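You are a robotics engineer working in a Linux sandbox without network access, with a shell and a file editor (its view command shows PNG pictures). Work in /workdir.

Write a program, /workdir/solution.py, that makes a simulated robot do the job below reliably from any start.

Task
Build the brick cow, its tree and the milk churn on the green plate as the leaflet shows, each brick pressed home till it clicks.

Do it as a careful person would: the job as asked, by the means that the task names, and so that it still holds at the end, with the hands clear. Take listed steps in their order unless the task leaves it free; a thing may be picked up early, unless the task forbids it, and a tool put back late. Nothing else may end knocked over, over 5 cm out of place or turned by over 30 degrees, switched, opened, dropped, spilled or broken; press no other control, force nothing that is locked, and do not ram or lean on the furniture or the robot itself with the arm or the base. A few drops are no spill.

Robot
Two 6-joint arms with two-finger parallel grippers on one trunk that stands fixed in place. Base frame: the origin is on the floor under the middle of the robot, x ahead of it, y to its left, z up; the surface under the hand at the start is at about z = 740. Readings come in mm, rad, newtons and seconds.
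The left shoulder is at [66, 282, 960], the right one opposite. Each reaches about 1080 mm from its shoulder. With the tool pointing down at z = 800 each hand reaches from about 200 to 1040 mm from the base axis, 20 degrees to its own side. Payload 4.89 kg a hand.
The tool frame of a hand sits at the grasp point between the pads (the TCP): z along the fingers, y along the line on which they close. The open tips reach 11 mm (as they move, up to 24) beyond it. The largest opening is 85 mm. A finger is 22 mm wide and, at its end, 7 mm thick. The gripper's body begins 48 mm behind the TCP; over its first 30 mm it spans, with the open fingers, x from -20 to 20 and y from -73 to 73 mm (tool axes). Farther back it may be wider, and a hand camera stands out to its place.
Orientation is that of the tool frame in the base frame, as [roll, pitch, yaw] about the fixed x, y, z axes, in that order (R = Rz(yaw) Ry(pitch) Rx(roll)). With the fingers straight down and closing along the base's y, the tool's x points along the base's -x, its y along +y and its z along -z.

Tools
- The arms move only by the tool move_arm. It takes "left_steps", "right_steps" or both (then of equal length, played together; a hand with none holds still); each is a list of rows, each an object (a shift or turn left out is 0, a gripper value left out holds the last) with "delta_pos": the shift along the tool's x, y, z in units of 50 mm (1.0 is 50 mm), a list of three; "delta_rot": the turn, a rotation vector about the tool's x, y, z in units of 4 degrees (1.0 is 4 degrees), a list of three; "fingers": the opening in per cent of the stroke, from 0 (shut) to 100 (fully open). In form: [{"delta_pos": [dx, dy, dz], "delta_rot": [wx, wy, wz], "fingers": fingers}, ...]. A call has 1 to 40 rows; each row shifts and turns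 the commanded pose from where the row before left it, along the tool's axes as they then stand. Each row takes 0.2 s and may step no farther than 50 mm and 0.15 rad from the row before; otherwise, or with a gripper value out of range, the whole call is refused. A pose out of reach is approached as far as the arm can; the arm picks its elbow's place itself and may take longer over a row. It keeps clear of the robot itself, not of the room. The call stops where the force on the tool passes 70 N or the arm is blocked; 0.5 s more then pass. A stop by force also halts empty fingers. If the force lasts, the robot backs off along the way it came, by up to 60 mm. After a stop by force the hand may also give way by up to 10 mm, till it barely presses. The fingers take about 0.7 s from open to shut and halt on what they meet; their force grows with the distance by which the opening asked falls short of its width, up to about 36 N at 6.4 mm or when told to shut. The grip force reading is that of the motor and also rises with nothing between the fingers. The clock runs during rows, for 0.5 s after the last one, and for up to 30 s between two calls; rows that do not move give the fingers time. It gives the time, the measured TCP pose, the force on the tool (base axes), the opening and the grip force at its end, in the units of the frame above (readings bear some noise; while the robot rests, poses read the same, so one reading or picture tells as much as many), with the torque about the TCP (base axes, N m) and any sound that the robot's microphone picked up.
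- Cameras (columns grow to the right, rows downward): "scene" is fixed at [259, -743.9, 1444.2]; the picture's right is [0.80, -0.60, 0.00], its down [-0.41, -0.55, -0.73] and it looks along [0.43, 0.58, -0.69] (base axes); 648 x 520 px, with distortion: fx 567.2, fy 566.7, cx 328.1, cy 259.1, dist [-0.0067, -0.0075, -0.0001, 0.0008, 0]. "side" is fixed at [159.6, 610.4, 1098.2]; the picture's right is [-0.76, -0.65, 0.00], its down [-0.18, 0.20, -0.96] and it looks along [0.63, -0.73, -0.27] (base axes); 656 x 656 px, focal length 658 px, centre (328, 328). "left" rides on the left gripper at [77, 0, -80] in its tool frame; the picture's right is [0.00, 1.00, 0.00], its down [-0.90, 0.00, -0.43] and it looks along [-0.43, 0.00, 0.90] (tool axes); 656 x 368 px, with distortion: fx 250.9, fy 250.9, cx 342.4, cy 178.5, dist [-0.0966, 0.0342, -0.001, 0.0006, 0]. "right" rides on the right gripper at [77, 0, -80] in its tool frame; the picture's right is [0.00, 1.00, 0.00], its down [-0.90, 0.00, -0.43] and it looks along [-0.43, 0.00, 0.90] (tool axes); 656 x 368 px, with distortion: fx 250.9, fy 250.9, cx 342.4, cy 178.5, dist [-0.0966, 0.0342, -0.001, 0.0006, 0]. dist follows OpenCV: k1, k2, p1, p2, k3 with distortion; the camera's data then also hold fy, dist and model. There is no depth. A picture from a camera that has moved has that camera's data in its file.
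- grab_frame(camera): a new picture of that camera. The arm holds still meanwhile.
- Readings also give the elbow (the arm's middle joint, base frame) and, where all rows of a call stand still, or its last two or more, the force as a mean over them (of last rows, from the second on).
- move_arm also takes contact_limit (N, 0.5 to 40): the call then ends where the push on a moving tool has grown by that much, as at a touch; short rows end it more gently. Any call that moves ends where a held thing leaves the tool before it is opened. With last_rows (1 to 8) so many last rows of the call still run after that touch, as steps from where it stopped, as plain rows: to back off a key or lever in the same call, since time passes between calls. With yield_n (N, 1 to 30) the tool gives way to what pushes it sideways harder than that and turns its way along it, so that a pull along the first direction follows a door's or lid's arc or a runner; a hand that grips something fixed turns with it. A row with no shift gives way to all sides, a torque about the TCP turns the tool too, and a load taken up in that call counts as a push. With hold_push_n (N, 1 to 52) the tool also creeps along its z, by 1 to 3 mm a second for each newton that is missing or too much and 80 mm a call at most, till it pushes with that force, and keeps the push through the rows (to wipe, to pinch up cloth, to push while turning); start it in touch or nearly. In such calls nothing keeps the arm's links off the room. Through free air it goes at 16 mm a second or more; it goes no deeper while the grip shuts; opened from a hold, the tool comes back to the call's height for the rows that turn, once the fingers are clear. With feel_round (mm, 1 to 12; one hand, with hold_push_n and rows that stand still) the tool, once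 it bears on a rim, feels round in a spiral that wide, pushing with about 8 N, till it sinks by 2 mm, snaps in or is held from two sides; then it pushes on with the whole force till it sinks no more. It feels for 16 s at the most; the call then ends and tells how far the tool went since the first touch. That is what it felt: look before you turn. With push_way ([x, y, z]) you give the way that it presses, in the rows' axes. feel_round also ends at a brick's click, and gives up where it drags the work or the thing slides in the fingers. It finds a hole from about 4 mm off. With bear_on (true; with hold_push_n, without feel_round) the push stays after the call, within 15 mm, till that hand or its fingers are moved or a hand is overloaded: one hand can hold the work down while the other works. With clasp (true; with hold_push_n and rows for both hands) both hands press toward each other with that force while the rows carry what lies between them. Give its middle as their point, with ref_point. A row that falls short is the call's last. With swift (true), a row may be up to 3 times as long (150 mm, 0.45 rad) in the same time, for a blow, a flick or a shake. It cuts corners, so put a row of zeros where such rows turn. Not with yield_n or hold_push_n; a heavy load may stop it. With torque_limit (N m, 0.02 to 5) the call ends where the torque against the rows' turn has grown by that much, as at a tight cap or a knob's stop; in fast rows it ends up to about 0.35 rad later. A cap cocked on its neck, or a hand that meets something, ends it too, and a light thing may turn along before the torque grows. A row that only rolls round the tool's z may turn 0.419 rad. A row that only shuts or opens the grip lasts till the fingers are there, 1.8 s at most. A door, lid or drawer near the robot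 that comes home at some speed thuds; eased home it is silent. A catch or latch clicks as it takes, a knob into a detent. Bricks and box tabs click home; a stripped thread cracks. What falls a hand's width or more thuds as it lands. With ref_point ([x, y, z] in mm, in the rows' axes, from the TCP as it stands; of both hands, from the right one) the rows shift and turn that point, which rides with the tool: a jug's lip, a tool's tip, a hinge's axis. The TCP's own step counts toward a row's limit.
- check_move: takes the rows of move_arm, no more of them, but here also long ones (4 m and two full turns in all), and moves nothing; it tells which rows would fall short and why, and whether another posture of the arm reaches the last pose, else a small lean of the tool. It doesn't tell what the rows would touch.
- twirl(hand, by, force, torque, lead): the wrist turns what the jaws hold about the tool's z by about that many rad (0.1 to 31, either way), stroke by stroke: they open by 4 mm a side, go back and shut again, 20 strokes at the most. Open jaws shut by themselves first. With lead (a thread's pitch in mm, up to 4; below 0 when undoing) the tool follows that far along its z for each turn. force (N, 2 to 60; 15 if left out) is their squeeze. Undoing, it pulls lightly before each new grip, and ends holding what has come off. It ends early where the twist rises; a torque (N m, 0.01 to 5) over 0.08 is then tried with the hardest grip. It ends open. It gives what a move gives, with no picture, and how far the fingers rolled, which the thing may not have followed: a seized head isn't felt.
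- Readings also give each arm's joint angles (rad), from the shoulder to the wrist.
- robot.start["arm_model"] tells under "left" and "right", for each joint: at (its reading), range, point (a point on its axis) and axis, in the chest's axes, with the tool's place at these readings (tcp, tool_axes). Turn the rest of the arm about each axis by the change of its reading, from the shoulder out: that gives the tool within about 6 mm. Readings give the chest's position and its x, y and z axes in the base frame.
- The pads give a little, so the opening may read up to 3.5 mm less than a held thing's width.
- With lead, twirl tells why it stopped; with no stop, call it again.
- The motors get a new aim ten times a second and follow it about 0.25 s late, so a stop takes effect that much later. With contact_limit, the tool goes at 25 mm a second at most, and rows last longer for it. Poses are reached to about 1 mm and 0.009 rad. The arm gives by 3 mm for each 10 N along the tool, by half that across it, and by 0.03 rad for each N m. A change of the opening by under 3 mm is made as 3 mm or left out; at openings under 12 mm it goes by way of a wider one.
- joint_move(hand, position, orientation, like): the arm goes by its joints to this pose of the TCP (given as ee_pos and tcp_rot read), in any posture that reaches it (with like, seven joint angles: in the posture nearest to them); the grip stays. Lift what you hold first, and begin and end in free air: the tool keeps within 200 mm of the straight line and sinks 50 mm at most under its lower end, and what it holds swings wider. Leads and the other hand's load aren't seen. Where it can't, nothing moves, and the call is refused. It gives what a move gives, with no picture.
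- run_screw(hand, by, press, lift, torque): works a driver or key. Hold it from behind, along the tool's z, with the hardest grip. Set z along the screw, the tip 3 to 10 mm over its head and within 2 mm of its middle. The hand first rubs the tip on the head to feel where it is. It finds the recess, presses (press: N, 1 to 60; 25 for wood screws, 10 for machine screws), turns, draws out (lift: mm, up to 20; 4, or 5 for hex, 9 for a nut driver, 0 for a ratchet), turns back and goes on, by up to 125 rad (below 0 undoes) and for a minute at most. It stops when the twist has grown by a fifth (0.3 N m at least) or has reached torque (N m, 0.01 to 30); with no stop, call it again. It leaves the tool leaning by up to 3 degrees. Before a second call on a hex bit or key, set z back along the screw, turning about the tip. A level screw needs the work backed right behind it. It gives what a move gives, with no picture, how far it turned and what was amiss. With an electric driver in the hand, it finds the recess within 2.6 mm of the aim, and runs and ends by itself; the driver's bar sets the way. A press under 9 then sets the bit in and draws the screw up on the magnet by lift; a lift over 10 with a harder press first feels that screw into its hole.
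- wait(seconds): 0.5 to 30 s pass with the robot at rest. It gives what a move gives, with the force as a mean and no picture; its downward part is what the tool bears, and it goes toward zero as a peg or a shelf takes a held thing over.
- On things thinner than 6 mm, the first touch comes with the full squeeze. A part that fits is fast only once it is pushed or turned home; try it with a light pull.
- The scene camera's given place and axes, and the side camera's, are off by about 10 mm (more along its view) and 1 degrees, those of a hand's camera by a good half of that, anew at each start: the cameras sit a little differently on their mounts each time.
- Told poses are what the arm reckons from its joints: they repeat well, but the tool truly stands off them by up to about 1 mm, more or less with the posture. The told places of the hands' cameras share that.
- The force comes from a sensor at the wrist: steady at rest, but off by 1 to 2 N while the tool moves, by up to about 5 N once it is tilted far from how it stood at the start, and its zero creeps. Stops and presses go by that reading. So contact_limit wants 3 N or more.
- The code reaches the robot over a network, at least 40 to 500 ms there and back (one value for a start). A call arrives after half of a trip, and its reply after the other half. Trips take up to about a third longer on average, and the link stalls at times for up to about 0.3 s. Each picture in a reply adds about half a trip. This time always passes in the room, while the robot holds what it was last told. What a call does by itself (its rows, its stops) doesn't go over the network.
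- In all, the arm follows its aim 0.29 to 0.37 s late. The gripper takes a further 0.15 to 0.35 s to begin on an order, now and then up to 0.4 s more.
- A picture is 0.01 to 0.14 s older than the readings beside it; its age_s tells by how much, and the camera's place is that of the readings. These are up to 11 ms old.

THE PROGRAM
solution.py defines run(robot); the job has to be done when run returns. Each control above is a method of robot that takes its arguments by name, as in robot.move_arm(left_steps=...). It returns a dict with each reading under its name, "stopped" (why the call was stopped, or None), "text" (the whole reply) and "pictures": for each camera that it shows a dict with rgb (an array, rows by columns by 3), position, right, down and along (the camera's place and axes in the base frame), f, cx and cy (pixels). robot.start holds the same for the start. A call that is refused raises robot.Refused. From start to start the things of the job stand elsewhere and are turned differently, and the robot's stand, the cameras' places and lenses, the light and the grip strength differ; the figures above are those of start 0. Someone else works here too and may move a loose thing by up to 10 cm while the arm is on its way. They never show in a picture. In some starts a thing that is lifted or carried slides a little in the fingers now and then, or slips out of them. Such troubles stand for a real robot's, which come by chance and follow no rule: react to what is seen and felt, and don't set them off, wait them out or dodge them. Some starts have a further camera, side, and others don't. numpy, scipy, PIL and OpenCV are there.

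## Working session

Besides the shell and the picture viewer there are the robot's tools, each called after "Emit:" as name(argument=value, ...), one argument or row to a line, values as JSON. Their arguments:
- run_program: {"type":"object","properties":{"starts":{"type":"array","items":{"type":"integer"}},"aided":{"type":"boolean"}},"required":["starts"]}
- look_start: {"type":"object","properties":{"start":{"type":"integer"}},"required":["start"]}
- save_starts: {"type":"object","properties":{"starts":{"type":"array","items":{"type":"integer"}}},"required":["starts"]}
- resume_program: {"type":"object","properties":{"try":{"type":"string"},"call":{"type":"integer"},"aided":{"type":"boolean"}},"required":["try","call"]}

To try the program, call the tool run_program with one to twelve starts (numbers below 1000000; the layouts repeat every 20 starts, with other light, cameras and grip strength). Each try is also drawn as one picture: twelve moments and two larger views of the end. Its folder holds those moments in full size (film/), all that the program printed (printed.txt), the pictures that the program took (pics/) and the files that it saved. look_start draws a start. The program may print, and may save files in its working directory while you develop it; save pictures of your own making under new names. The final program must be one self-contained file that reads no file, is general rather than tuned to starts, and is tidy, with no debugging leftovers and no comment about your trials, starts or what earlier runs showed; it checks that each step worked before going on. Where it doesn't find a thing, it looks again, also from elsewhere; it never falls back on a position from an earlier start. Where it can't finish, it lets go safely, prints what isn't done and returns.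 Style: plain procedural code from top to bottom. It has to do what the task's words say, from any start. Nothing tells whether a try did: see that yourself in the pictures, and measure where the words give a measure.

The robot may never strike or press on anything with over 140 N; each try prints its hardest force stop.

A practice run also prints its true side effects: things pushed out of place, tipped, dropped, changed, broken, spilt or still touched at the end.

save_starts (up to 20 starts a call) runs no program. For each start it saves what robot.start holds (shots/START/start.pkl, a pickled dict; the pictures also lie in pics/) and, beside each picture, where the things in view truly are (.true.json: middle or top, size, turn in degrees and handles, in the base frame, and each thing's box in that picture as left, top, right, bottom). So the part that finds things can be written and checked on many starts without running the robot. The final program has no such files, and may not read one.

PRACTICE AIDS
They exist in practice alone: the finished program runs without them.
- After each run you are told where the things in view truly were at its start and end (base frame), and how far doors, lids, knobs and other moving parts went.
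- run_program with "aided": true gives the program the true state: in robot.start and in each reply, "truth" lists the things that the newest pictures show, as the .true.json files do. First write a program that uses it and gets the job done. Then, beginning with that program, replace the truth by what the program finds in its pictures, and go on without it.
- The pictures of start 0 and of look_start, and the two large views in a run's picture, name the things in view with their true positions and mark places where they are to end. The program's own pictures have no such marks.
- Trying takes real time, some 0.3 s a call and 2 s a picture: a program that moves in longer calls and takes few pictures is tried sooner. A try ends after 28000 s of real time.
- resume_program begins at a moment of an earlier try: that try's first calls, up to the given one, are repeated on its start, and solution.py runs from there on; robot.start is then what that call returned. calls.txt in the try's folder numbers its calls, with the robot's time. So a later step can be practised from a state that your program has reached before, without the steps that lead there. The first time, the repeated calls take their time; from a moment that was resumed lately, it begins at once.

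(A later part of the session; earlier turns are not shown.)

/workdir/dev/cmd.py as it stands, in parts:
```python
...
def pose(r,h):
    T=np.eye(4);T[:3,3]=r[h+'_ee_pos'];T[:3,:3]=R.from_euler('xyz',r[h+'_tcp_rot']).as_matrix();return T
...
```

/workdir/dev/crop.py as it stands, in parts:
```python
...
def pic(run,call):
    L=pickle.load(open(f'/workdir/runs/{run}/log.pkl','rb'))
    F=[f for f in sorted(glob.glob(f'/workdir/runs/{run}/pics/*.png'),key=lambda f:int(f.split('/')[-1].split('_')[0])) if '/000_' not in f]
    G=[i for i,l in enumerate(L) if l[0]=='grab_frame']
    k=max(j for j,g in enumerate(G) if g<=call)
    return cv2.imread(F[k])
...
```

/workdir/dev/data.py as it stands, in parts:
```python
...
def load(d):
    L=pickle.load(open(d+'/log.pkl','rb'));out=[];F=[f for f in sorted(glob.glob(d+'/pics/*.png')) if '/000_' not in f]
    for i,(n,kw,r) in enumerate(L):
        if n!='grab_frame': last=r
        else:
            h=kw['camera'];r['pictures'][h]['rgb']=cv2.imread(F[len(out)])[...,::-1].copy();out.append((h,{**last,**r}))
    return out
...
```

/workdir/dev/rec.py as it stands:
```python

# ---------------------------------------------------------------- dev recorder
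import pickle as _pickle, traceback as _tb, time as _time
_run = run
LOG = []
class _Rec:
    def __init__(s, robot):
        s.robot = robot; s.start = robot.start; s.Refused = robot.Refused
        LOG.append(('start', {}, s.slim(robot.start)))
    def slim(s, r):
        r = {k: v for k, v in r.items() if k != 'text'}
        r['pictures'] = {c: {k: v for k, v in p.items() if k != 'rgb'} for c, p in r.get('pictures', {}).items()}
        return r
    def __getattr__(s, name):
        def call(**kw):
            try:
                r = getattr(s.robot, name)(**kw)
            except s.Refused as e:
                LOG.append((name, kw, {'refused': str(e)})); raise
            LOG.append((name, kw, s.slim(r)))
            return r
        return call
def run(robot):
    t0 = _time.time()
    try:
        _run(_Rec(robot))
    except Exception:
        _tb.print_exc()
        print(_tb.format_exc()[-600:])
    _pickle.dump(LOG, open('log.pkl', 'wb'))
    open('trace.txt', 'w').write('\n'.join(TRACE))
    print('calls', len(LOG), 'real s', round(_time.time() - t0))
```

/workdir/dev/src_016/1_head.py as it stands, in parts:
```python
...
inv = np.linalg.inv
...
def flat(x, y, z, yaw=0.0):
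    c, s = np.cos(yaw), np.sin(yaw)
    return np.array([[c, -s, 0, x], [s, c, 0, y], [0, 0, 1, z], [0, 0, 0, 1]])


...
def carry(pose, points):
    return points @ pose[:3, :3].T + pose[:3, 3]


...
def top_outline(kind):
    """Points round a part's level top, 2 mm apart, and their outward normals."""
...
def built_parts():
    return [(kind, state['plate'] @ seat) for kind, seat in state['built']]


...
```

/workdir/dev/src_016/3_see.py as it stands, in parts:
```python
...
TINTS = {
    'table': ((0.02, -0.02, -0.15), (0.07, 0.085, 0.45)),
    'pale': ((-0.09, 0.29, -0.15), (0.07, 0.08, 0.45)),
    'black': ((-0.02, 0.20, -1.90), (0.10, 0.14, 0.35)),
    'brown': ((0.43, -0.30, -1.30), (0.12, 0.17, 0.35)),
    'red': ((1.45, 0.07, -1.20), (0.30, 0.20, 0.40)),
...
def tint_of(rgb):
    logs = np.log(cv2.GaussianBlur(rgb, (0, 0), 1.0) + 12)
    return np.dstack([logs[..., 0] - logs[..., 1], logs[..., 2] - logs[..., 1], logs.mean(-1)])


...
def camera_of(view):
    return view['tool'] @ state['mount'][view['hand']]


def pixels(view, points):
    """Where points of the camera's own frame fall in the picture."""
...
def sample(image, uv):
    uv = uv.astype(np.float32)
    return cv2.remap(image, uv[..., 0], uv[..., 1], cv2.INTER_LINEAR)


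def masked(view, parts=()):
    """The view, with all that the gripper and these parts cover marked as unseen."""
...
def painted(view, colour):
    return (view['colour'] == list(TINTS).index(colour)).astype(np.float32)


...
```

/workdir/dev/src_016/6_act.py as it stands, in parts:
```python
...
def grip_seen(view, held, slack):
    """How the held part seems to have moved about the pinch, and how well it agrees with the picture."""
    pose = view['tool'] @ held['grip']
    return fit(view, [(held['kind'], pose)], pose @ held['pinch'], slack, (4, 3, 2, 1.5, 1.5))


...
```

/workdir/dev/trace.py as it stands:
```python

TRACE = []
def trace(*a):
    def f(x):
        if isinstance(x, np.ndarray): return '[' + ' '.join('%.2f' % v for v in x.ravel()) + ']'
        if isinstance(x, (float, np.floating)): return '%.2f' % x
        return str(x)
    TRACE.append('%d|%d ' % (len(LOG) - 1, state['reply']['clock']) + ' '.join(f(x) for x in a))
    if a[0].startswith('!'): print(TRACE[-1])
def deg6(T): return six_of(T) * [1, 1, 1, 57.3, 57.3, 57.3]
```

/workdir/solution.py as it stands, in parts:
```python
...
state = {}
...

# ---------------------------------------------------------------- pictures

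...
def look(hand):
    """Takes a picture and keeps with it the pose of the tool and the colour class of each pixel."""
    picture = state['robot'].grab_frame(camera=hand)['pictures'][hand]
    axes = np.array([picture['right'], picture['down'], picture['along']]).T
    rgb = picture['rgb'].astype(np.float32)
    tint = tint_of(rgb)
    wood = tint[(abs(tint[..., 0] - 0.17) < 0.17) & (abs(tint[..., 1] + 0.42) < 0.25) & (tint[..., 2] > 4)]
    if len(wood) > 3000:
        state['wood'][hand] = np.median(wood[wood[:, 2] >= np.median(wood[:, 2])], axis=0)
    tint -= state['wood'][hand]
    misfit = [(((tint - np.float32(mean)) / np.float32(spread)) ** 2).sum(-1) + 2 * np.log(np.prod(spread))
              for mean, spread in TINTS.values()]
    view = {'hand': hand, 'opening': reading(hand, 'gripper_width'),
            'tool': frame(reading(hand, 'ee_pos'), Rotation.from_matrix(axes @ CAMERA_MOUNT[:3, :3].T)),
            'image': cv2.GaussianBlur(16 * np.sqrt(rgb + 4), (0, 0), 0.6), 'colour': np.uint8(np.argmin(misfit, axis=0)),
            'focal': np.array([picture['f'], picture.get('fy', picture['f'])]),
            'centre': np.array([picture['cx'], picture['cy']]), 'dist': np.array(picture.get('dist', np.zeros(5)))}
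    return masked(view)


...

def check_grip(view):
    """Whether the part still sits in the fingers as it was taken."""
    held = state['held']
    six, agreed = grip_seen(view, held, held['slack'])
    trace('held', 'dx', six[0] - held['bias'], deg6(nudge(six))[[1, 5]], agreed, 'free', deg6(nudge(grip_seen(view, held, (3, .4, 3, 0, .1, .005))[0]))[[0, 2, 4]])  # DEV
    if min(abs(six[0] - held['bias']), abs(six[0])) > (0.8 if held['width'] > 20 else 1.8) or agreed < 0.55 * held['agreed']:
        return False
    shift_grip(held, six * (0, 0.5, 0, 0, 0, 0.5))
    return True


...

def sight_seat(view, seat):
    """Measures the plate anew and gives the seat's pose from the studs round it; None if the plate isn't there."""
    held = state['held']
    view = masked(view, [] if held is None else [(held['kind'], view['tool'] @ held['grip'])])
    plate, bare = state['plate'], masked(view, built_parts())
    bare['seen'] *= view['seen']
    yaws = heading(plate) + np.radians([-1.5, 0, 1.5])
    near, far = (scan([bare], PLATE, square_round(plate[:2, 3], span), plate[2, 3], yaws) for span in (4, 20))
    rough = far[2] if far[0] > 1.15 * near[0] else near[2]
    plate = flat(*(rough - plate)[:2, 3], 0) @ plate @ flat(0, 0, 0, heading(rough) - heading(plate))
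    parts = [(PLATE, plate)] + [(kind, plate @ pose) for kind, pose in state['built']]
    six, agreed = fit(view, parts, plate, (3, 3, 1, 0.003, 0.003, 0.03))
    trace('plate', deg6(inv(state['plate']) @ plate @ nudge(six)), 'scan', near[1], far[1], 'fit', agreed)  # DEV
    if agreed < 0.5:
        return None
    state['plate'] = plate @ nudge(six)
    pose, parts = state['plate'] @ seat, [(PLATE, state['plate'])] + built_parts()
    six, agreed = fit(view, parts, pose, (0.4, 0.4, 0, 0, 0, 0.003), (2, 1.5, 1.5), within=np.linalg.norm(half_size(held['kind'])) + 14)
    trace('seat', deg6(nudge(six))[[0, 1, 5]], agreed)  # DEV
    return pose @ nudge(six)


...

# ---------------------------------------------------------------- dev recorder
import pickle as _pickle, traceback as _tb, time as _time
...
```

View /tmp/crop.png

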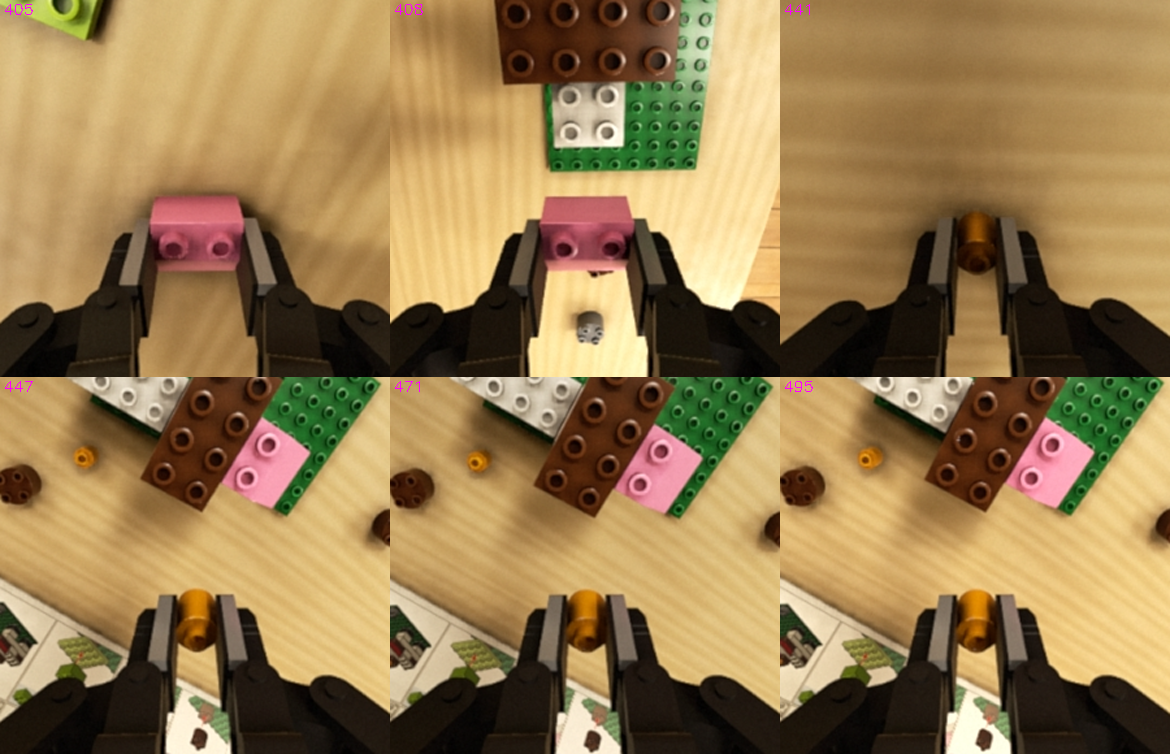

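```bash
cd /workdir
cat > dev/replay.py <<'E'
import pickle,glob,cv2,numpy as np,types,re
class Done(Exception): pass
class Fake:
    class Refused(Exception): pass
    def __init__(s,run,stop=None):
        d='/workdir/runs/'+run
        s.L=pickle.load(open(d+'/log.pkl','rb'));s.i=0;s.start=s.L[0][2];s.k=0;s.stop=stop
        s.F=[f for f in sorted(glob.glob(d+'/pics/*.png'),key=lambda f:int(f.split('/')[-1].split('_')[0])) if '/000_' not in f]
    def __getattr__(s,name):
        def call(**kw):
            s.i+=1
            if s.i>=len(s.L) or s.i==s.stop: raise Done()
            n,k,r=s.L[s.i]; assert n==name,(s.i,n,name)
            if n=='grab_frame':
                r={**r,'pictures':{c:{**p,'rgb':cv2.imread(s.F[s.k])[...,::-1].copy()} for c,p in r['pictures'].items()}};s.k+=1
            return r
        return call
def module(path):
    src=open(path).read().split('# ---------------------------------------------------------------- dev recorder')[0]
    m=types.ModuleType('m');exec(compile(src,path,'exec'),m.__dict__);m.trace=lambda *a:None;return m
def current():
    src=''.join(open(f).read() for f in sorted(glob.glob('/workdir/src/[1-9]_*.py')))+open('/workdir/dev/trace.py').read()
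    m=types.ModuleType('m');exec(compile(src,'cur','exec'),m.__dict__);m.trace=lambda *a:None;return m
def replay(run,patch=None,stop=None):
    m=module(f'/workdir/runs/{run}/solution.py');f=Fake(run,stop)
    if patch: patch(m,f)
    try: m.run(f)
    except Done: pass
    return m,f
E
cat > dev/collect.py <<'E'
import sys,copy,pickle,time;sys.path.insert(0,'/workdir/dev')
from replay import *
for run in sys.argv[1:]:
    out=[]
    def patch(m,f):
        def slim(v): return {**{k:x for k,x in v.items() if k not in('image','colour','seen')},'k':f.k-1}
        def snap(): return copy.deepcopy({k:m.state[k] for k in('mount','plate','built','loose','held','table','wood')})
        for name in('check_grip','sight_seat'):
            def w(view,*a,name=name,fn=getattr(m,name)):
                s=snap();r=fn(view,*a);out.append((name,f.i,slim(view),s,a,r));return r
            setattr(m,name,w)
        g=m.grip_seen
        def gs(view,held,slack):
            if 'bias' not in held and slack is held['slack']: out.append(('gripped',f.i,slim(view),snap(),(),None))
            return g(view,held,slack)
        m.grip_seen=gs
        sp=m.sight_part
        def s2(plan,o):
            before=copy.deepcopy(plan['part']);r=sp(plan,o)
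            out.append(('sight',f.i,slim(last[0]),snap(),(before,copy.deepcopy(plan['part'])),r));return r
        m.sight_part=s2
        lk=m.look;last=[None]
        def l2(h): last[0]=lk(h);return last[0]
        m.look=l2
    t=time.time();m,f=replay(run,patch);pickle.dump((f.F,out),open(f'/workdir/runs/{run}/coll.pkl','wb'));print(run,f.i,len(f.L),len(out),round(time.time()-t))
E
export OMP_NUM_THREADS=1 OPENBLAS_NUM_THREADS=1
(python3 dev/collect.py 016_start{2,3,4,5,6} 012_start1 &  python3 dev/collect.py 016_start{7,8,9,10,11} 011_start0; wait)
```

```text
The cow, the tree and the churn are built.
016_start2 565 566 87 51
The cow, the tree and the churn are built.
016_start3 562 563 82 48
The cow, the tree and the churn are built.
016_start4 587 588 89 55
Not done: yellow round, yellow round, brown round, grey round, brown round, lime 4x4 plate, lime 2x2
016_start5 430 431 61 52
The cow, the tree and the churn are built.
016_start6 535 536 83 53
The cow, the tree and the churn are built.
012_start1 642 643 101 55
The cow, the tree and the churn are built.
016_start7 527 528 82 54
The cow, the tree and the churn are built.
016_start8 549 550 80 51
The cow, the tree and the churn are built.
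016_start9 587 588 91 55
The cow, the tree and the churn are built.
016_start10 537 538 80 44
The cow, the tree and the churn are built.
016_start11 619 620 97 61
The cow, the tree and the churn are built.
011_start0 589 590 94 54
```

```bash
cd /workdir && cat > dev/coll.py <<'E'
import sys,pickle,glob,cv2,numpy as np;sys.path.insert(0,'/workdir/dev')
from replay import current
m=current()
def items(pat='*'):
    for p in sorted(glob.glob(f'/workdir/runs/{pat}/coll.pkl')):
        F,out=pickle.load(open(p,'rb'))
        for name,i,v,s,a,r in out:
            yield p.split('/')[-2],name,i,(lambda v=v,s=s,F=F:mk(F,v,s)),s,a,r
def mk(F,v,s):
    m.state.update(s)
    rgb=cv2.imread(F[v['k']])[...,::-1].astype(np.float32)
    tint=m.tint_of(rgb)-s['wood'][v['hand']]
    mis=[(((tint-np.float32(a))/np.float32(b))**2).sum(-1)+2*np.log(np.prod(b)) for a,b in m.TINTS.values()]
    return m.masked({**v,'rgb':rgb,'image':cv2.GaussianBlur(16*np.sqrt(rgb+4),(0,0),0.6),'colour':np.uint8(np.argmin(mis,0))})
E
cat > /tmp/t1.py <<'E'
import sys;sys.path.insert(0,'/workdir/dev')
from coll import *
np.set_printoptions(precision=2,suppress=True,linewidth=170)
em=m.edge_model
def variant(holes,top,bottom):
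    def f(kind,pose=np.eye(4)):
        M=em(kind); T=M[M[:,6]==0]; B=T.copy(); B[:,2]=0
        if kind=='pink slope': B[:,0]=np.where(B[:,3]>0.5,15.9,B[:,0])
        R=np.vstack([M[M[:,6]==1]]*holes+[T]*top+[B]*bottom)
        return np.c_[m.carry(pose,R[:,:3]),R[:,3:6]@pose[:3,:3].T,R[:,6]]
    return f
V=[variant(1,1,0),variant(1,1,1),variant(0,1,1)]
res={}
for run,name,i,view,s,a,r in items():
    if name not in('gripped','check_grip'): continue
    v=view();h=s['held'];o=[]
    for f in V:
        m.edge_model=f
        six,ag=m.grip_seen(v,h,h['slack']);o.append((six[0],ag))
    o=np.array(o)
    if name=='gripped': ref=o
    else: res.setdefault(h['kind'],[]).append((run,i,o[:,0]-ref[:,0],o[:,1]/ref[:,1],ref[:,0]))
slides={('016_start6',130),('016_start11',189),('016_start11',229),('016_start11',344),('012_start1',417)}
for k,l in res.items():
    g=[x for x in l if x[:2] not in slides]
    d=np.array([x[2] for x in g]);q=np.array([x[3] for x in g]);b=np.array([x[4] for x in g])
    print(k.ljust(16),len(g),'rms',np.sqrt((d**2).mean(0)),'max',abs(d).max(0),'minratio',q.min(0),'bias',b.mean(0),b.std(0))
for l in res.values():
    for x in l:
        if x[:2] in slides: print(x)
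E
python3 /tmp/t1.py
```

```text
black 2x2        25 rms [0.37 0.38 0.4 ] max [0.95 0.95 1.15] minratio [0.78 0.77 0.64] bias [0.56 0.69 0.97] [0.43 0.37 0.33]
white 2x2        36 rms [0.07 0.08 0.27] max [0.23 0.17 0.72] minratio [0.81 0.85 0.62] bias [0.2  0.26 0.56] [0.22 0.23 0.29]
white 2x6        12 rms [0.07 0.07 0.41] max [0.12 0.12 0.8 ] minratio [0.93 0.93 0.91] bias [0.26 0.26 0.35] [0.31 0.31 0.26]
brown 2x2        12 rms [0.06 0.1  0.12] max [0.13 0.19 0.35] minratio [0.78 0.91 0.67] bias [0.26 0.37 0.83] [0.31 0.31 0.34]
brown 2x3        12 rms [0.06 0.07 0.15] max [0.1  0.13 0.27] minratio [0.78 0.78 0.82] bias [0.23 0.25 0.9 ] [0.28 0.28 0.37]
red 2x3          12 rms [0.12 0.14 0.57] max [0.24 0.24 1.26] minratio [0.89 0.88 0.75] bias [0.42 0.46 0.99] [0.37 0.34 0.42]
white 2x4 plate  12 rms [0.07 0.07 0.83] max [0.14 0.14 2.71] minratio [0.91 0.91 0.8 ] bias [0.26 0.26 0.4 ] [0.26 0.26 0.23]
white 2x4        12 rms [0.06 0.06 0.33] max [0.11 0.11 0.76] minratio [0.93 0.93 0.85] bias [0.22 0.22 0.32] [0.21 0.21 0.29]
brown 2x4        12 rms [0.11 0.11 0.19] max [0.2  0.2  0.36] minratio [0.87 0.87 0.95] bias [0.34 0.35 0.89] [0.34 0.33 0.3 ]
pink slope       12 rms [0.09 0.1  0.2 ] max [0.2  0.19 0.41] minratio [0.94 0.95 0.83] bias [0.28 0.33 0.51] [0.26 0.28 0.34]
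yellow round     35 rms [0.72 0.68 0.43] max [1.45 1.39 1.4 ] minratio [0.36 0.55 0.36] bias [0.78 0.84 1.25] [0.58 0.56 0.36]
brown round      22 rms [0.13 0.12 0.5 ] max [0.35 0.3  1.23] minratio [0.77 0.84 0.33] bias [0.31 0.34 1.06] [0.26 0.25 0.45]
grey round       11 rms [0.09 0.14 0.24] max [0.19 0.3  0.61] minratio [0.84 0.91 0.78] bias [0.49 0.6  0.83] [0.27 0.31 0.37]
lime 4x4 plate   13 rms [0.04 0.04 0.53] max [0.08 0.08 0.86] minratio [0.9 0.9 0.9] bias [0.22 0.22 0.39] [0.25 0.25 0.27]
lime 2x2         11 rms [0.12 0.11 0.33] max [0.32 0.29 0.75] minratio [0.83 0.89 0.72] bias [0.31 0.34 0.6 ] [0.33 0.31 0.35]
('016_start11', 229, array([-3.38, -3.19, -2.12]), array([0.68, 0.53, 0.58]), array([0.38, 0.41, 0.44]))
('016_start6', 130, array([-2.59, -2.63, -1.41]), array([0.74, 0.68, 0.86]), array([-0.01,  0.02,  0.22]))
('016_start11', 189, array([-2.23, -1.48, -1.11]), array([1.11, 0.72, 1.08]), array([0.13, 0.26, 0.51]))
('016_start11', 344, array([-0.43, -0.43, -0.52]), array([0.38, 0.38, 0.72]), array([0.41, 0.41, 0.56]))
('012_start1', 417, array([-1.63, -1.6 , -1.46]), array([0.98, 0.98, 0.88]), array([0.09, 0.12, 0.34]))
```

```bash
cd /workdir && cat > /tmp/t2.py <<'E'
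import sys;sys.path.insert(0,'/workdir/dev')
from coll import *
np.set_printoptions(precision=2,suppress=True,linewidth=170)
def off(view,plate):
    rim,normals=m.top_outline(m.PLATE);w=[]
    for side,colour in((-9,'table'),(9,'green')):
        uv=m.pixels(view,m.carry(m.inv(m.camera_of(view))@plate,np.c_[rim+side*normals,np.full(len(rim),5)]))[None]
        w.append((m.sample(m.painted(view,colour),uv)*m.sample(view['seen'],uv)).sum())
    return w
R=[]
for run,name,i,view,s,a,r in items():
    if name!='sight_seat' or r is None: continue
    v=view();h=s['held'];pl=r@m.inv(a[0]);m.state['plate']=pl
    o=[]
    for d in((0,0),(16,0),(-16,0),(0,16),(0,-16),(48,0),(-48,0),(0,48),(0,-48)):
        m.state['plate']=pl@m.flat(*d,0)
        vv=m.masked(v,m.built_parts()+[(h['kind'],v['tool']@h['grip'])])
        o.append(sum(off(vv,m.state['plate'])))
    R.append(o)
    if o[0]>8 or min(o[1:5])<10: print(run,i,len(s['built']),np.array(o).round())
R=np.array(R);print(np.percentile(R,[0,5,50,95,100],axis=0))
E
python3 /tmp/t2.py; grep -h ' seat ' runs/016_*/trace.txt | awk '{print $NF}' | sort -n | head -12 | tr '\n' ' '; grep -h ' plate .*scan.*fit' runs/016_*/trace.txt | grep -v sight | awk '{print $NF}' | sort -n | head -12 | tr '\n' ' '
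```

```text
011_start0 166 3 [  0.  28.   2. 128. 118.  39.   2. 130. 112.]
011_start0 413 13 [  0.  11.   4.  98. 108.   6.  78.  52.  83.]
012_start1 114 1 [  0.  22.   0. 137. 141.  31.  65. 147. 148.]
012_start1 398 11 [ 10. 107.  63.  20. 121. 107. 100.  31. 152.]
012_start1 469 13 [  0.   0.   0. 130. 118.   0.  75.  77.  77.]
016_start11 388 11 [  0. 100. 109.  10. 113. 112. 110.  46. 149.]
016_start2 117 1 [  0.  24.   0. 141. 141.  40.   6. 151. 126.]
016_start5 418 12 [  0.   7.  75. 116. 139.  13. 101. 129. 128.]
016_start6 349 11 [  0.  88.  94.   9.  18. 101.  82.  32. 135.]
016_start7 111 1 [  0.  28.   1. 139. 141.  42.   6. 149. 135.]
016_start9 110 1 [  0.  27.   0. 127. 132.  40.   9. 141. 130.]
016_start9 379 13 [  0.   6.   4.  97. 108.   7.  83.  42.  72.]
[[  0.     0.     0.     9.38  13.95   0.     1.56  13.87  19.03]
 [  0.    20.45  25.25  34.88  35.72  17.48  25.07  36.69  45.91]
 [  0.    54.    62.49 101.31  95.01  56.04  69.38  91.29  94.23]
 [  0.   107.36 106.93 159.47 156.97 135.92 132.2  144.94 158.79]
 [  9.68 114.   114.97 204.19 203.78 158.97 148.12 174.31 201.47]]
0.37 0.44 0.68 0.71 0.72 0.73 0.76 0.77 0.77 0.79 0.82 0.82 0.64 0.73 0.74 0.79 0.80 0.80 0.80 0.81 0.82 0.82 0.82 0.83 
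```

```bash
cd /workdir && cat build.sh && wc -l src/*.py
```

```text
#!/bin/bash
cd /workdir
if [ "$1" = final ]; then cat src/[1-9]_*.py | grep -v '# DEV$' > solution.py
else (cat src/[1-9]_*.py dev/trace.py dev/rec.py; [ -n "$2" ] && cat "$2") > solution.py; fi
python3 -m py_compile solution.py && wc -l solution.py
  207 src/1_head.py
  122 src/2_arm.py
  320 src/3_see.py
   87 src/4_survey.py
  159 src/5_plan.py
  220 src/6_act.py
   69 src/7_main.py
 1184 total
```

```bash
cd /workdir && cat src/1_head.py src/2_arm.py
```

```text
"""Builds the brick cow, its tree and the milk churn on the green plate.

The hand cameras survey the table and are calibrated on the plate's studs. Each
brick is then found again from close by, gripped, lined up over its studs and
pressed till it clicks. Lengths are in mm, angles in rad, poses are 4 x 4 matrices.
"""
import cv2
import numpy as np
from scipy.optimize import least_squares, linear_sum_assignment
from scipy.spatial.transform import Rotation

PITCH, BRICK, THIN = 16.0, 19.2, 6.4
STUD_HEIGHT, STUD_RADIUS, HOLE_RADIUS = 4.5, 4.7, 2.7

# Colour, shape, studs along x, studs along y, height. A part's frame is at the middle of its underside.
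PLATE = 'green base plate'
KINDS = {
    PLATE: ('green', 'box', 12, 8, THIN),
    'black 2x2': ('black', 'box', 2, 2, BRICK),
    'white 2x2': ('pale', 'box', 2, 2, BRICK),
    'white 2x4': ('pale', 'box', 4, 2, BRICK),
    'white 2x6': ('pale', 'box', 6, 2, BRICK),
    'white 2x4 plate': ('pale', 'box', 4, 2, THIN),
    'brown 2x2': ('brown', 'box', 2, 2, BRICK),
    'brown 2x3': ('brown', 'box', 3, 2, BRICK),
    'brown 2x4': ('brown', 'box', 4, 2, BRICK),
    'brown round': ('brown', 'round', 2, 2, BRICK),
    'red 2x3': ('red', 'box', 3, 2, BRICK),
    'pink slope': ('pink', 'slope', 2, 2, BRICK),
    'yellow round': ('yellow', 'round', 1, 1, BRICK),
    'grey round': ('pale', 'round', 2, 2, BRICK),
    'lime 4x4 plate': ('lime', 'box', 4, 4, THIN),
    'lime 2x2': ('lime', 'box', 2, 2, BRICK),
}

# The leaflet, in its order: the part, its middle in studs from the plate's corner,
# the height of its underside over the plate in bricks, and its quarter turns.
LEAFLET = [
    ('black 2x2', 1, 2, 0, 0), ('black 2x2', 5, 2, 0, 0),
    ('white 2x2', 1, 2, 1, 0), ('white 2x2', 5, 2, 1, 0),
    ('white 2x6', 3, 2, 2, 0),
    ('brown 2x2', 1, 2, 3, 0), ('white 2x2', 3, 2, 3, 0), ('brown 2x3', 5.5, 2, 3, 0),
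    ('red 2x3', 5.5, 2, 4, 0), ('white 2x4 plate', 2, 2, 4, 0),
    ('white 2x4', 6, 2, 5, 0),
    ('brown 2x4', 5, 2, 6, 1), ('pink slope', 7, 2, 6, 0),
    ('yellow round', 5.5, 0.5, 7, 0), ('yellow round', 5.5, 3.5, 7, 0),
    ('brown round', 10, 6, 0, 0), ('grey round', 11, 1, 0, 0),
    ('brown round', 10, 6, 1, 0),
    ('lime 4x4 plate', 10, 6, 2, 0),
    ('lime 2x2', 10, 6, 7 / 3, 0),
]

SIDE = {'left': 1, 'right': -1}
TABLE_GUESS = 740.0
HOVER = 7.0
OFFSETS = [(0, 0), (0, 0), (0.8, 0), (-0.8, 0), (0, 0.8), (0, -0.8)]
GRID_X, GRID_Y = np.arange(280.0, 1200, 2), np.arange(-850.0, 850, 2)
CAMERA_MOUNT = np.array([[0, -0.90278, -0.43010, 77], [1, 0, 0, 0], [0, -0.43010, 0.90278, -80], [0, 0, 0, 1]])

# What the program knows as it goes; run() fills it.
state = {}
inv = np.linalg.inv


# ---------------------------------------------------------------- poses and shapes

def frame(position, rotation):
    pose = np.eye(4)
    pose[:3, :3], pose[:3, 3] = rotation.as_matrix(), position
    return pose


def flat(x, y, z, yaw=0.0):
    c, s = np.cos(yaw), np.sin(yaw)
    return np.array([[c, -s, 0, x], [s, c, 0, y], [0, 0, 1, z], [0, 0, 0, 1]])


def stance(x, y, z, yaw=0.0, tilt=0.0):
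    """A tool pose with the fingers down, or tilted towards the yaw's direction, and the camera behind them."""
    return frame((x, y, z), Rotation.from_euler('yz', [np.pi - tilt, yaw]))


def nudge(six):
    return frame(six[:3], Rotation.from_rotvec(six[3:6]))


def six_of(pose):
    return np.r_[pose[:3, 3], Rotation.from_matrix(pose[:3, :3]).as_rotvec()]


def carry(pose, points):
    return points @ pose[:3, :3].T + pose[:3, 3]


def wrap(angle):
    return (angle + np.pi) % (2 * np.pi) - np.pi


def heading(pose):
    return np.arctan2(-pose[0, 1], pose[1, 1])


def half_size(kind):
    return np.array(KINDS[kind][2:4]) * PITCH / 2 - 0.1


def symmetry(kind):
    """The smallest turn that leaves a part looking the same."""
    _, shape, along, across, _ = KINDS[kind]
    return 2 * np.pi if shape == 'slope' else np.pi / 2 if along == across else np.pi


def studs_of(kind, every_cell=False):
    _, shape, along, across, _ = KINDS[kind]
    cells = PITCH * np.array([[i - (along - 1) / 2, j - (across - 1) / 2] for i in range(along) for j in range(across)])
    return cells[cells[:, 0] < 0] if shape == 'slope' and not every_cell else cells


def outside(kind, xy):
    """How far points of a part's own frame lie outside its footprint; below 0 inside."""
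    if KINDS[kind][1] == 'round':
        return np.hypot(xy[..., 0], xy[..., 1]) - half_size(kind)[0]
    over = np.abs(xy[..., :2]) - half_size(kind)
    return np.linalg.norm(np.maximum(over, 0), axis=-1) + np.minimum(over.max(-1), 0)


def circle(count):
    angles = (np.arange(count) + 0.5) * 2 * np.pi / count
    return np.stack([np.cos(angles), np.sin(angles)], 1)


def top_outline(kind):
    """Points round a part's level top, 2 mm apart, and their outward normals."""
    shape, (a, b) = KINDS[kind][1], half_size(kind)
    if shape == 'round':
        normals = circle(int(np.pi * a))
        return a * normals, normals
    front = 0 if shape == 'slope' else a
    edge = [(x, s * b, 0, s) for s in (-1, 1) for x in np.arange(2 - a, front - 1, 2)]
    edge += [(x, y, s, 0) for x, s in ((-a, -1), (front, 1)) for y in np.arange(2 - b, b - 1, 2)]
    return np.array(edge)[:, :2], np.array(edge)[:, 2:]


def box_corners(low, high):
    return np.array([[x, y, z] for x in (low[0], high[0]) for y in (low[1], high[1]) for z in (low[2], high[2])], float)


def part_corners(kind, pose):
    return carry(pose, box_corners((*-half_size(kind), 0), (*half_size(kind), KINDS[kind][4] + STUD_HEIGHT)))


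def box_skin(low, high, spacing):
    axes = [np.linspace(a, b, 2 + int(abs(b - a) / spacing)) for a, b in zip(low, high)]
    grid = np.stack(np.meshgrid(*axes), -1).reshape(-1, 3)
    return grid[((grid == low) | (grid == high)).any(1)]


def fingertip(opening):
    """How far the fingertips reach beyond the TCP."""
    return np.sqrt(57 ** 2 - (opening / 2 - 6) ** 2) - 32.8


def gripper_boxes(opening):
    """Boxes in the tool frame that hold the pads, the knuckles, the body, the wrist and the camera."""
    tip, half = fingertip(opening), opening / 2
    boxes = [((-11, s * half, tip - 38), (11, s * (half + 7.5), tip)) for s in (-1, 1)]
    boxes += [((-11, s * half, tip - 38), (11, s * (half + 12), tip - 24)) for s in (-1, 1)]
    boxes += [((-20, s * half, tip - 62), (20, s * (half + 32), tip - 36)) for s in (-1, 1)]
    return boxes + [((-20, -75, -103), (20, 75, -48)), ((-56, -45, -300), (45, 45, -84)), ((38, -22, -116), (97, 22, -84))]


def built_parts():
    return [(kind, state['plate'] @ seat) for kind, seat in state['built']]


def obstacles(without=None):
    """All that stands on the table, as kinds and poses; a thing not recognised stands as a cluster of pegs."""
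    things = [(part['kind'], part['pose']) for part in state['loose'] if part is not without]
    things += [('yellow round', flat(*cell, state['table'] + 13)) for cells in state['strays'] for cell in cells[::25]]
    return things + ([] if state['plate'] is None else [(PLATE, state['plate'])] + built_parts())


def hand_skin(opening, held=None):
    """Points all over the gripper, and over the part that it holds, in the tool frame."""
    opening = round(opening)
    if opening not in state['skins']:
        state['skins'][opening] = np.vstack([box_skin(*box, 3 if i < 2 else 8) for i, box in enumerate(gripper_boxes(opening))])
    if held is None:
        return state['skins'][opening]
    half = half_size(held['kind'])
    return np.vstack([state['skins'][opening], carry(held['grip'], box_skin((*-half, 0), (*half, 1), 6))])


def clearance(pose, skin, things):
    """The room between these points of the tool and the things or the leaning leaflet; room above counts threefold."""
    points = carry(pose, skin)
    foot = state['foot'][np.searchsorted(GRID_Y[:-1], points[:, 1])]
    room = (foot + 0.55 * (points[:, 2] - state['table']) - points[:, 0]).min() - 6
    for kind, place in things:
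        top = place[2, 3] + KINDS[kind][4]
        if np.hypot(*(place - pose)[:2, 3]) < 170 + half_size(kind)[0] and top > pose[2, 3] - 80:
            low = points[points[:, 2] < top + 15]
            if len(low):
                beside, above = outside(kind, carry(inv(place), low)), 3 * (low[:, 2] - top)
                room = min(room, np.maximum(beside, above).min(), np.maximum(beside + 3.2, above - 3 * STUD_HEIGHT).min())
    return room


# ---------------------------------------------------------------- the arms

def arm_span(hand, pose):
    """How far the upper arm and forearm have to stretch for this tool pose, and which way the arm then points."""
    wrist = pose[:3, 3] - 242.2 * pose[:3, 2] - (60, 420 * SIDE[hand], 960)
    azimuth = np.arctan2(wrist[1], wrist[0]) + SIDE[hand] * np.arcsin(134 / max(np.hypot(*wrist[:2]), 134))
    normal = np.array([-np.sin(azimuth), np.cos(azimuth), 0])
    link = np.cross(pose[:3, 2], normal)
    joint = wrist - 100 * link / np.linalg.norm(link)
    return np.linalg.norm(joint - (joint @ normal) * normal), azimuth


def reachable(hand, pose):
    span, azimuth = arm_span(hand, pose)
    return 250 < span < 805 and abs(wrap(heading(pose) - azimuth)) < 2.7 and SIDE[hand] * pose[1, 3] > -270


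def drawn_in(hand, pose):
    """The pose, shifted towards the shoulder as far as the arm's length asks."""
    while arm_span(hand, pose)[0] > 804:
        azimuth = arm_span(hand, pose)[1]
        pose = flat(-3 * np.cos(azimuth), -3 * np.sin(azimuth), 0) @ pose
    return pose


def raised(pose, by):
    return flat(0, 0, by) @ pose


def reading(hand, name):
    return state['reply'][f'{hand}_{name}']


def tool(hand):
    return frame(reading(hand, 'ee_pos'), Rotation.from_euler('xyz', reading(hand, 'tcp_rot')))


def between(hand, start, goal, step=45):
    """Poses along the straight way, one for each row, turning the way round that the wrist allows."""
    yaws = [azimuth + wrap(heading(pose) - azimuth) for pose in (start, goal) for azimuth in [arm_span(hand, pose)[1]]]
    first, last = (flat(0, 0, 0, -yaw) @ pose for yaw, pose in zip(yaws, (start, goal)))
    lean, shift, turn = six_of(inv(first) @ last)[3:], (goal - start)[:3, 3], yaws[1] - yaws[0]
    count = int(max(np.linalg.norm(shift) / step, np.hypot(turn, np.linalg.norm(lean)) / 0.135)) + 1
    return [flat(*(start[:3, 3] + t * shift), yaws[0] + t * turn)
            @ frame((0, 0, 0), Rotation.from_matrix(first[:3, :3]) * Rotation.from_rotvec(t * lean))
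            for t in np.arange(1, count + 1) / count]


def send(hand, rows, **limits):
    """Plays rows, 40 to a call. False if a call was stopped."""
    for first in range(0, len(rows), 40):
        state['reply'] = state['robot'].move_arm(**{hand + '_steps': rows[first:first + 40]}, **limits)
        state['clicks'] += str(state['reply'].get('heard')).count('click')
        if state['reply'].get('heard') or state['reply']['stopped']: trace('reply', state['reply'].get('heard'), str(state['reply']['stopped'])[:75])  # DEV
        if state['reply']['stopped']:
            state['aim'][hand] = tool(hand)
            return False
    return True


def move(hand, *goals, opening=None, pressing=False, step=45, **limits):
    """Goes through the poses in straight lines, resting at each. The rows count from the last aim, which a pressing tool lags behind."""
    rows = []
    for goal in goals:
        poses = [state['aim'][hand]] + between(hand, state['aim'][hand], goal, step)
        rows += [{'delta_pos': (six[:3] / 50).tolist(), 'delta_rot': (np.degrees(six[3:]) / 4).tolist()}
                 for six in (six_of(inv(a) @ b) for a, b in zip(poses, poses[1:]))] + [{}]
        state['aim'][hand] = goal
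    if opening is not None:
        rows[0]['fingers'] = min(100.0, opening / 0.851)
    if not send(hand, rows, **limits):
        return False
    if pressing:
        return True
    miss = six_of(inv(goals[-1]) @ tool(hand))
    distance, turn = np.linalg.norm(miss[:3]), np.linalg.norm(miss[3:])
    state['aim'][hand] = goals[-1] @ nudge(miss / 2 if distance < 1.2 and turn < 0.015 else miss)
    if not (distance < 4 and turn < 0.03): trace('!missed', hand, miss, goals[-1][:3, 3], np.array(reading(hand, 'wrist_force')))  # DEV
    return distance < 4 and turn < 0.03


def set_fingers(hand, opening):
    send(hand, [{'fingers': min(100.0, opening / 0.851)}])
    return reading(hand, 'gripper_width')


def holding():
    """Whether the fingers still have the part between them."""
    held = state['held']
    return held is not None and abs(reading(held['hand'], 'gripper_width') - held['width']) < 4


def travel(hand, goal, opening=None):
    """Up, across and down to the goal, as low as all that stands on the table allows."""
    if hand != state['busy']:
        park()
        state['busy'] = hand
    skin = hand_skin(max(reading(hand, 'gripper_width'), opening or 0), state['held'])
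    things = obstacles()
    for _ in range(2):
        start = state['aim'][hand]
        for height in state['table'] + np.arange(70, 330, 15):
            way = [drawn_in(hand, raised(pose, max(0, height - pose[2, 3]))) for pose in (start, goal)]
            if all(clearance(pose, skin, things) > 20 for pose in way[:1] + between(hand, *way, 20)):
                break
        if way[0][2, 3] > start[2, 3] + 1 and opening is not None:
            move(hand, way.pop(0))
        way = [pose for pose in way if min(abs(pose - end).max() for end in (start, goal)) > 1]
        if move(hand, *way, goal, opening=opening):
            return True
        if state['held'] is not None and not holding():
            break
    return False


def park():
    hand = state['busy']
    if hand is not None:
        travel(hand, stance(500, 540 * SIDE[hand], 1000))
    state['busy'] = None
```

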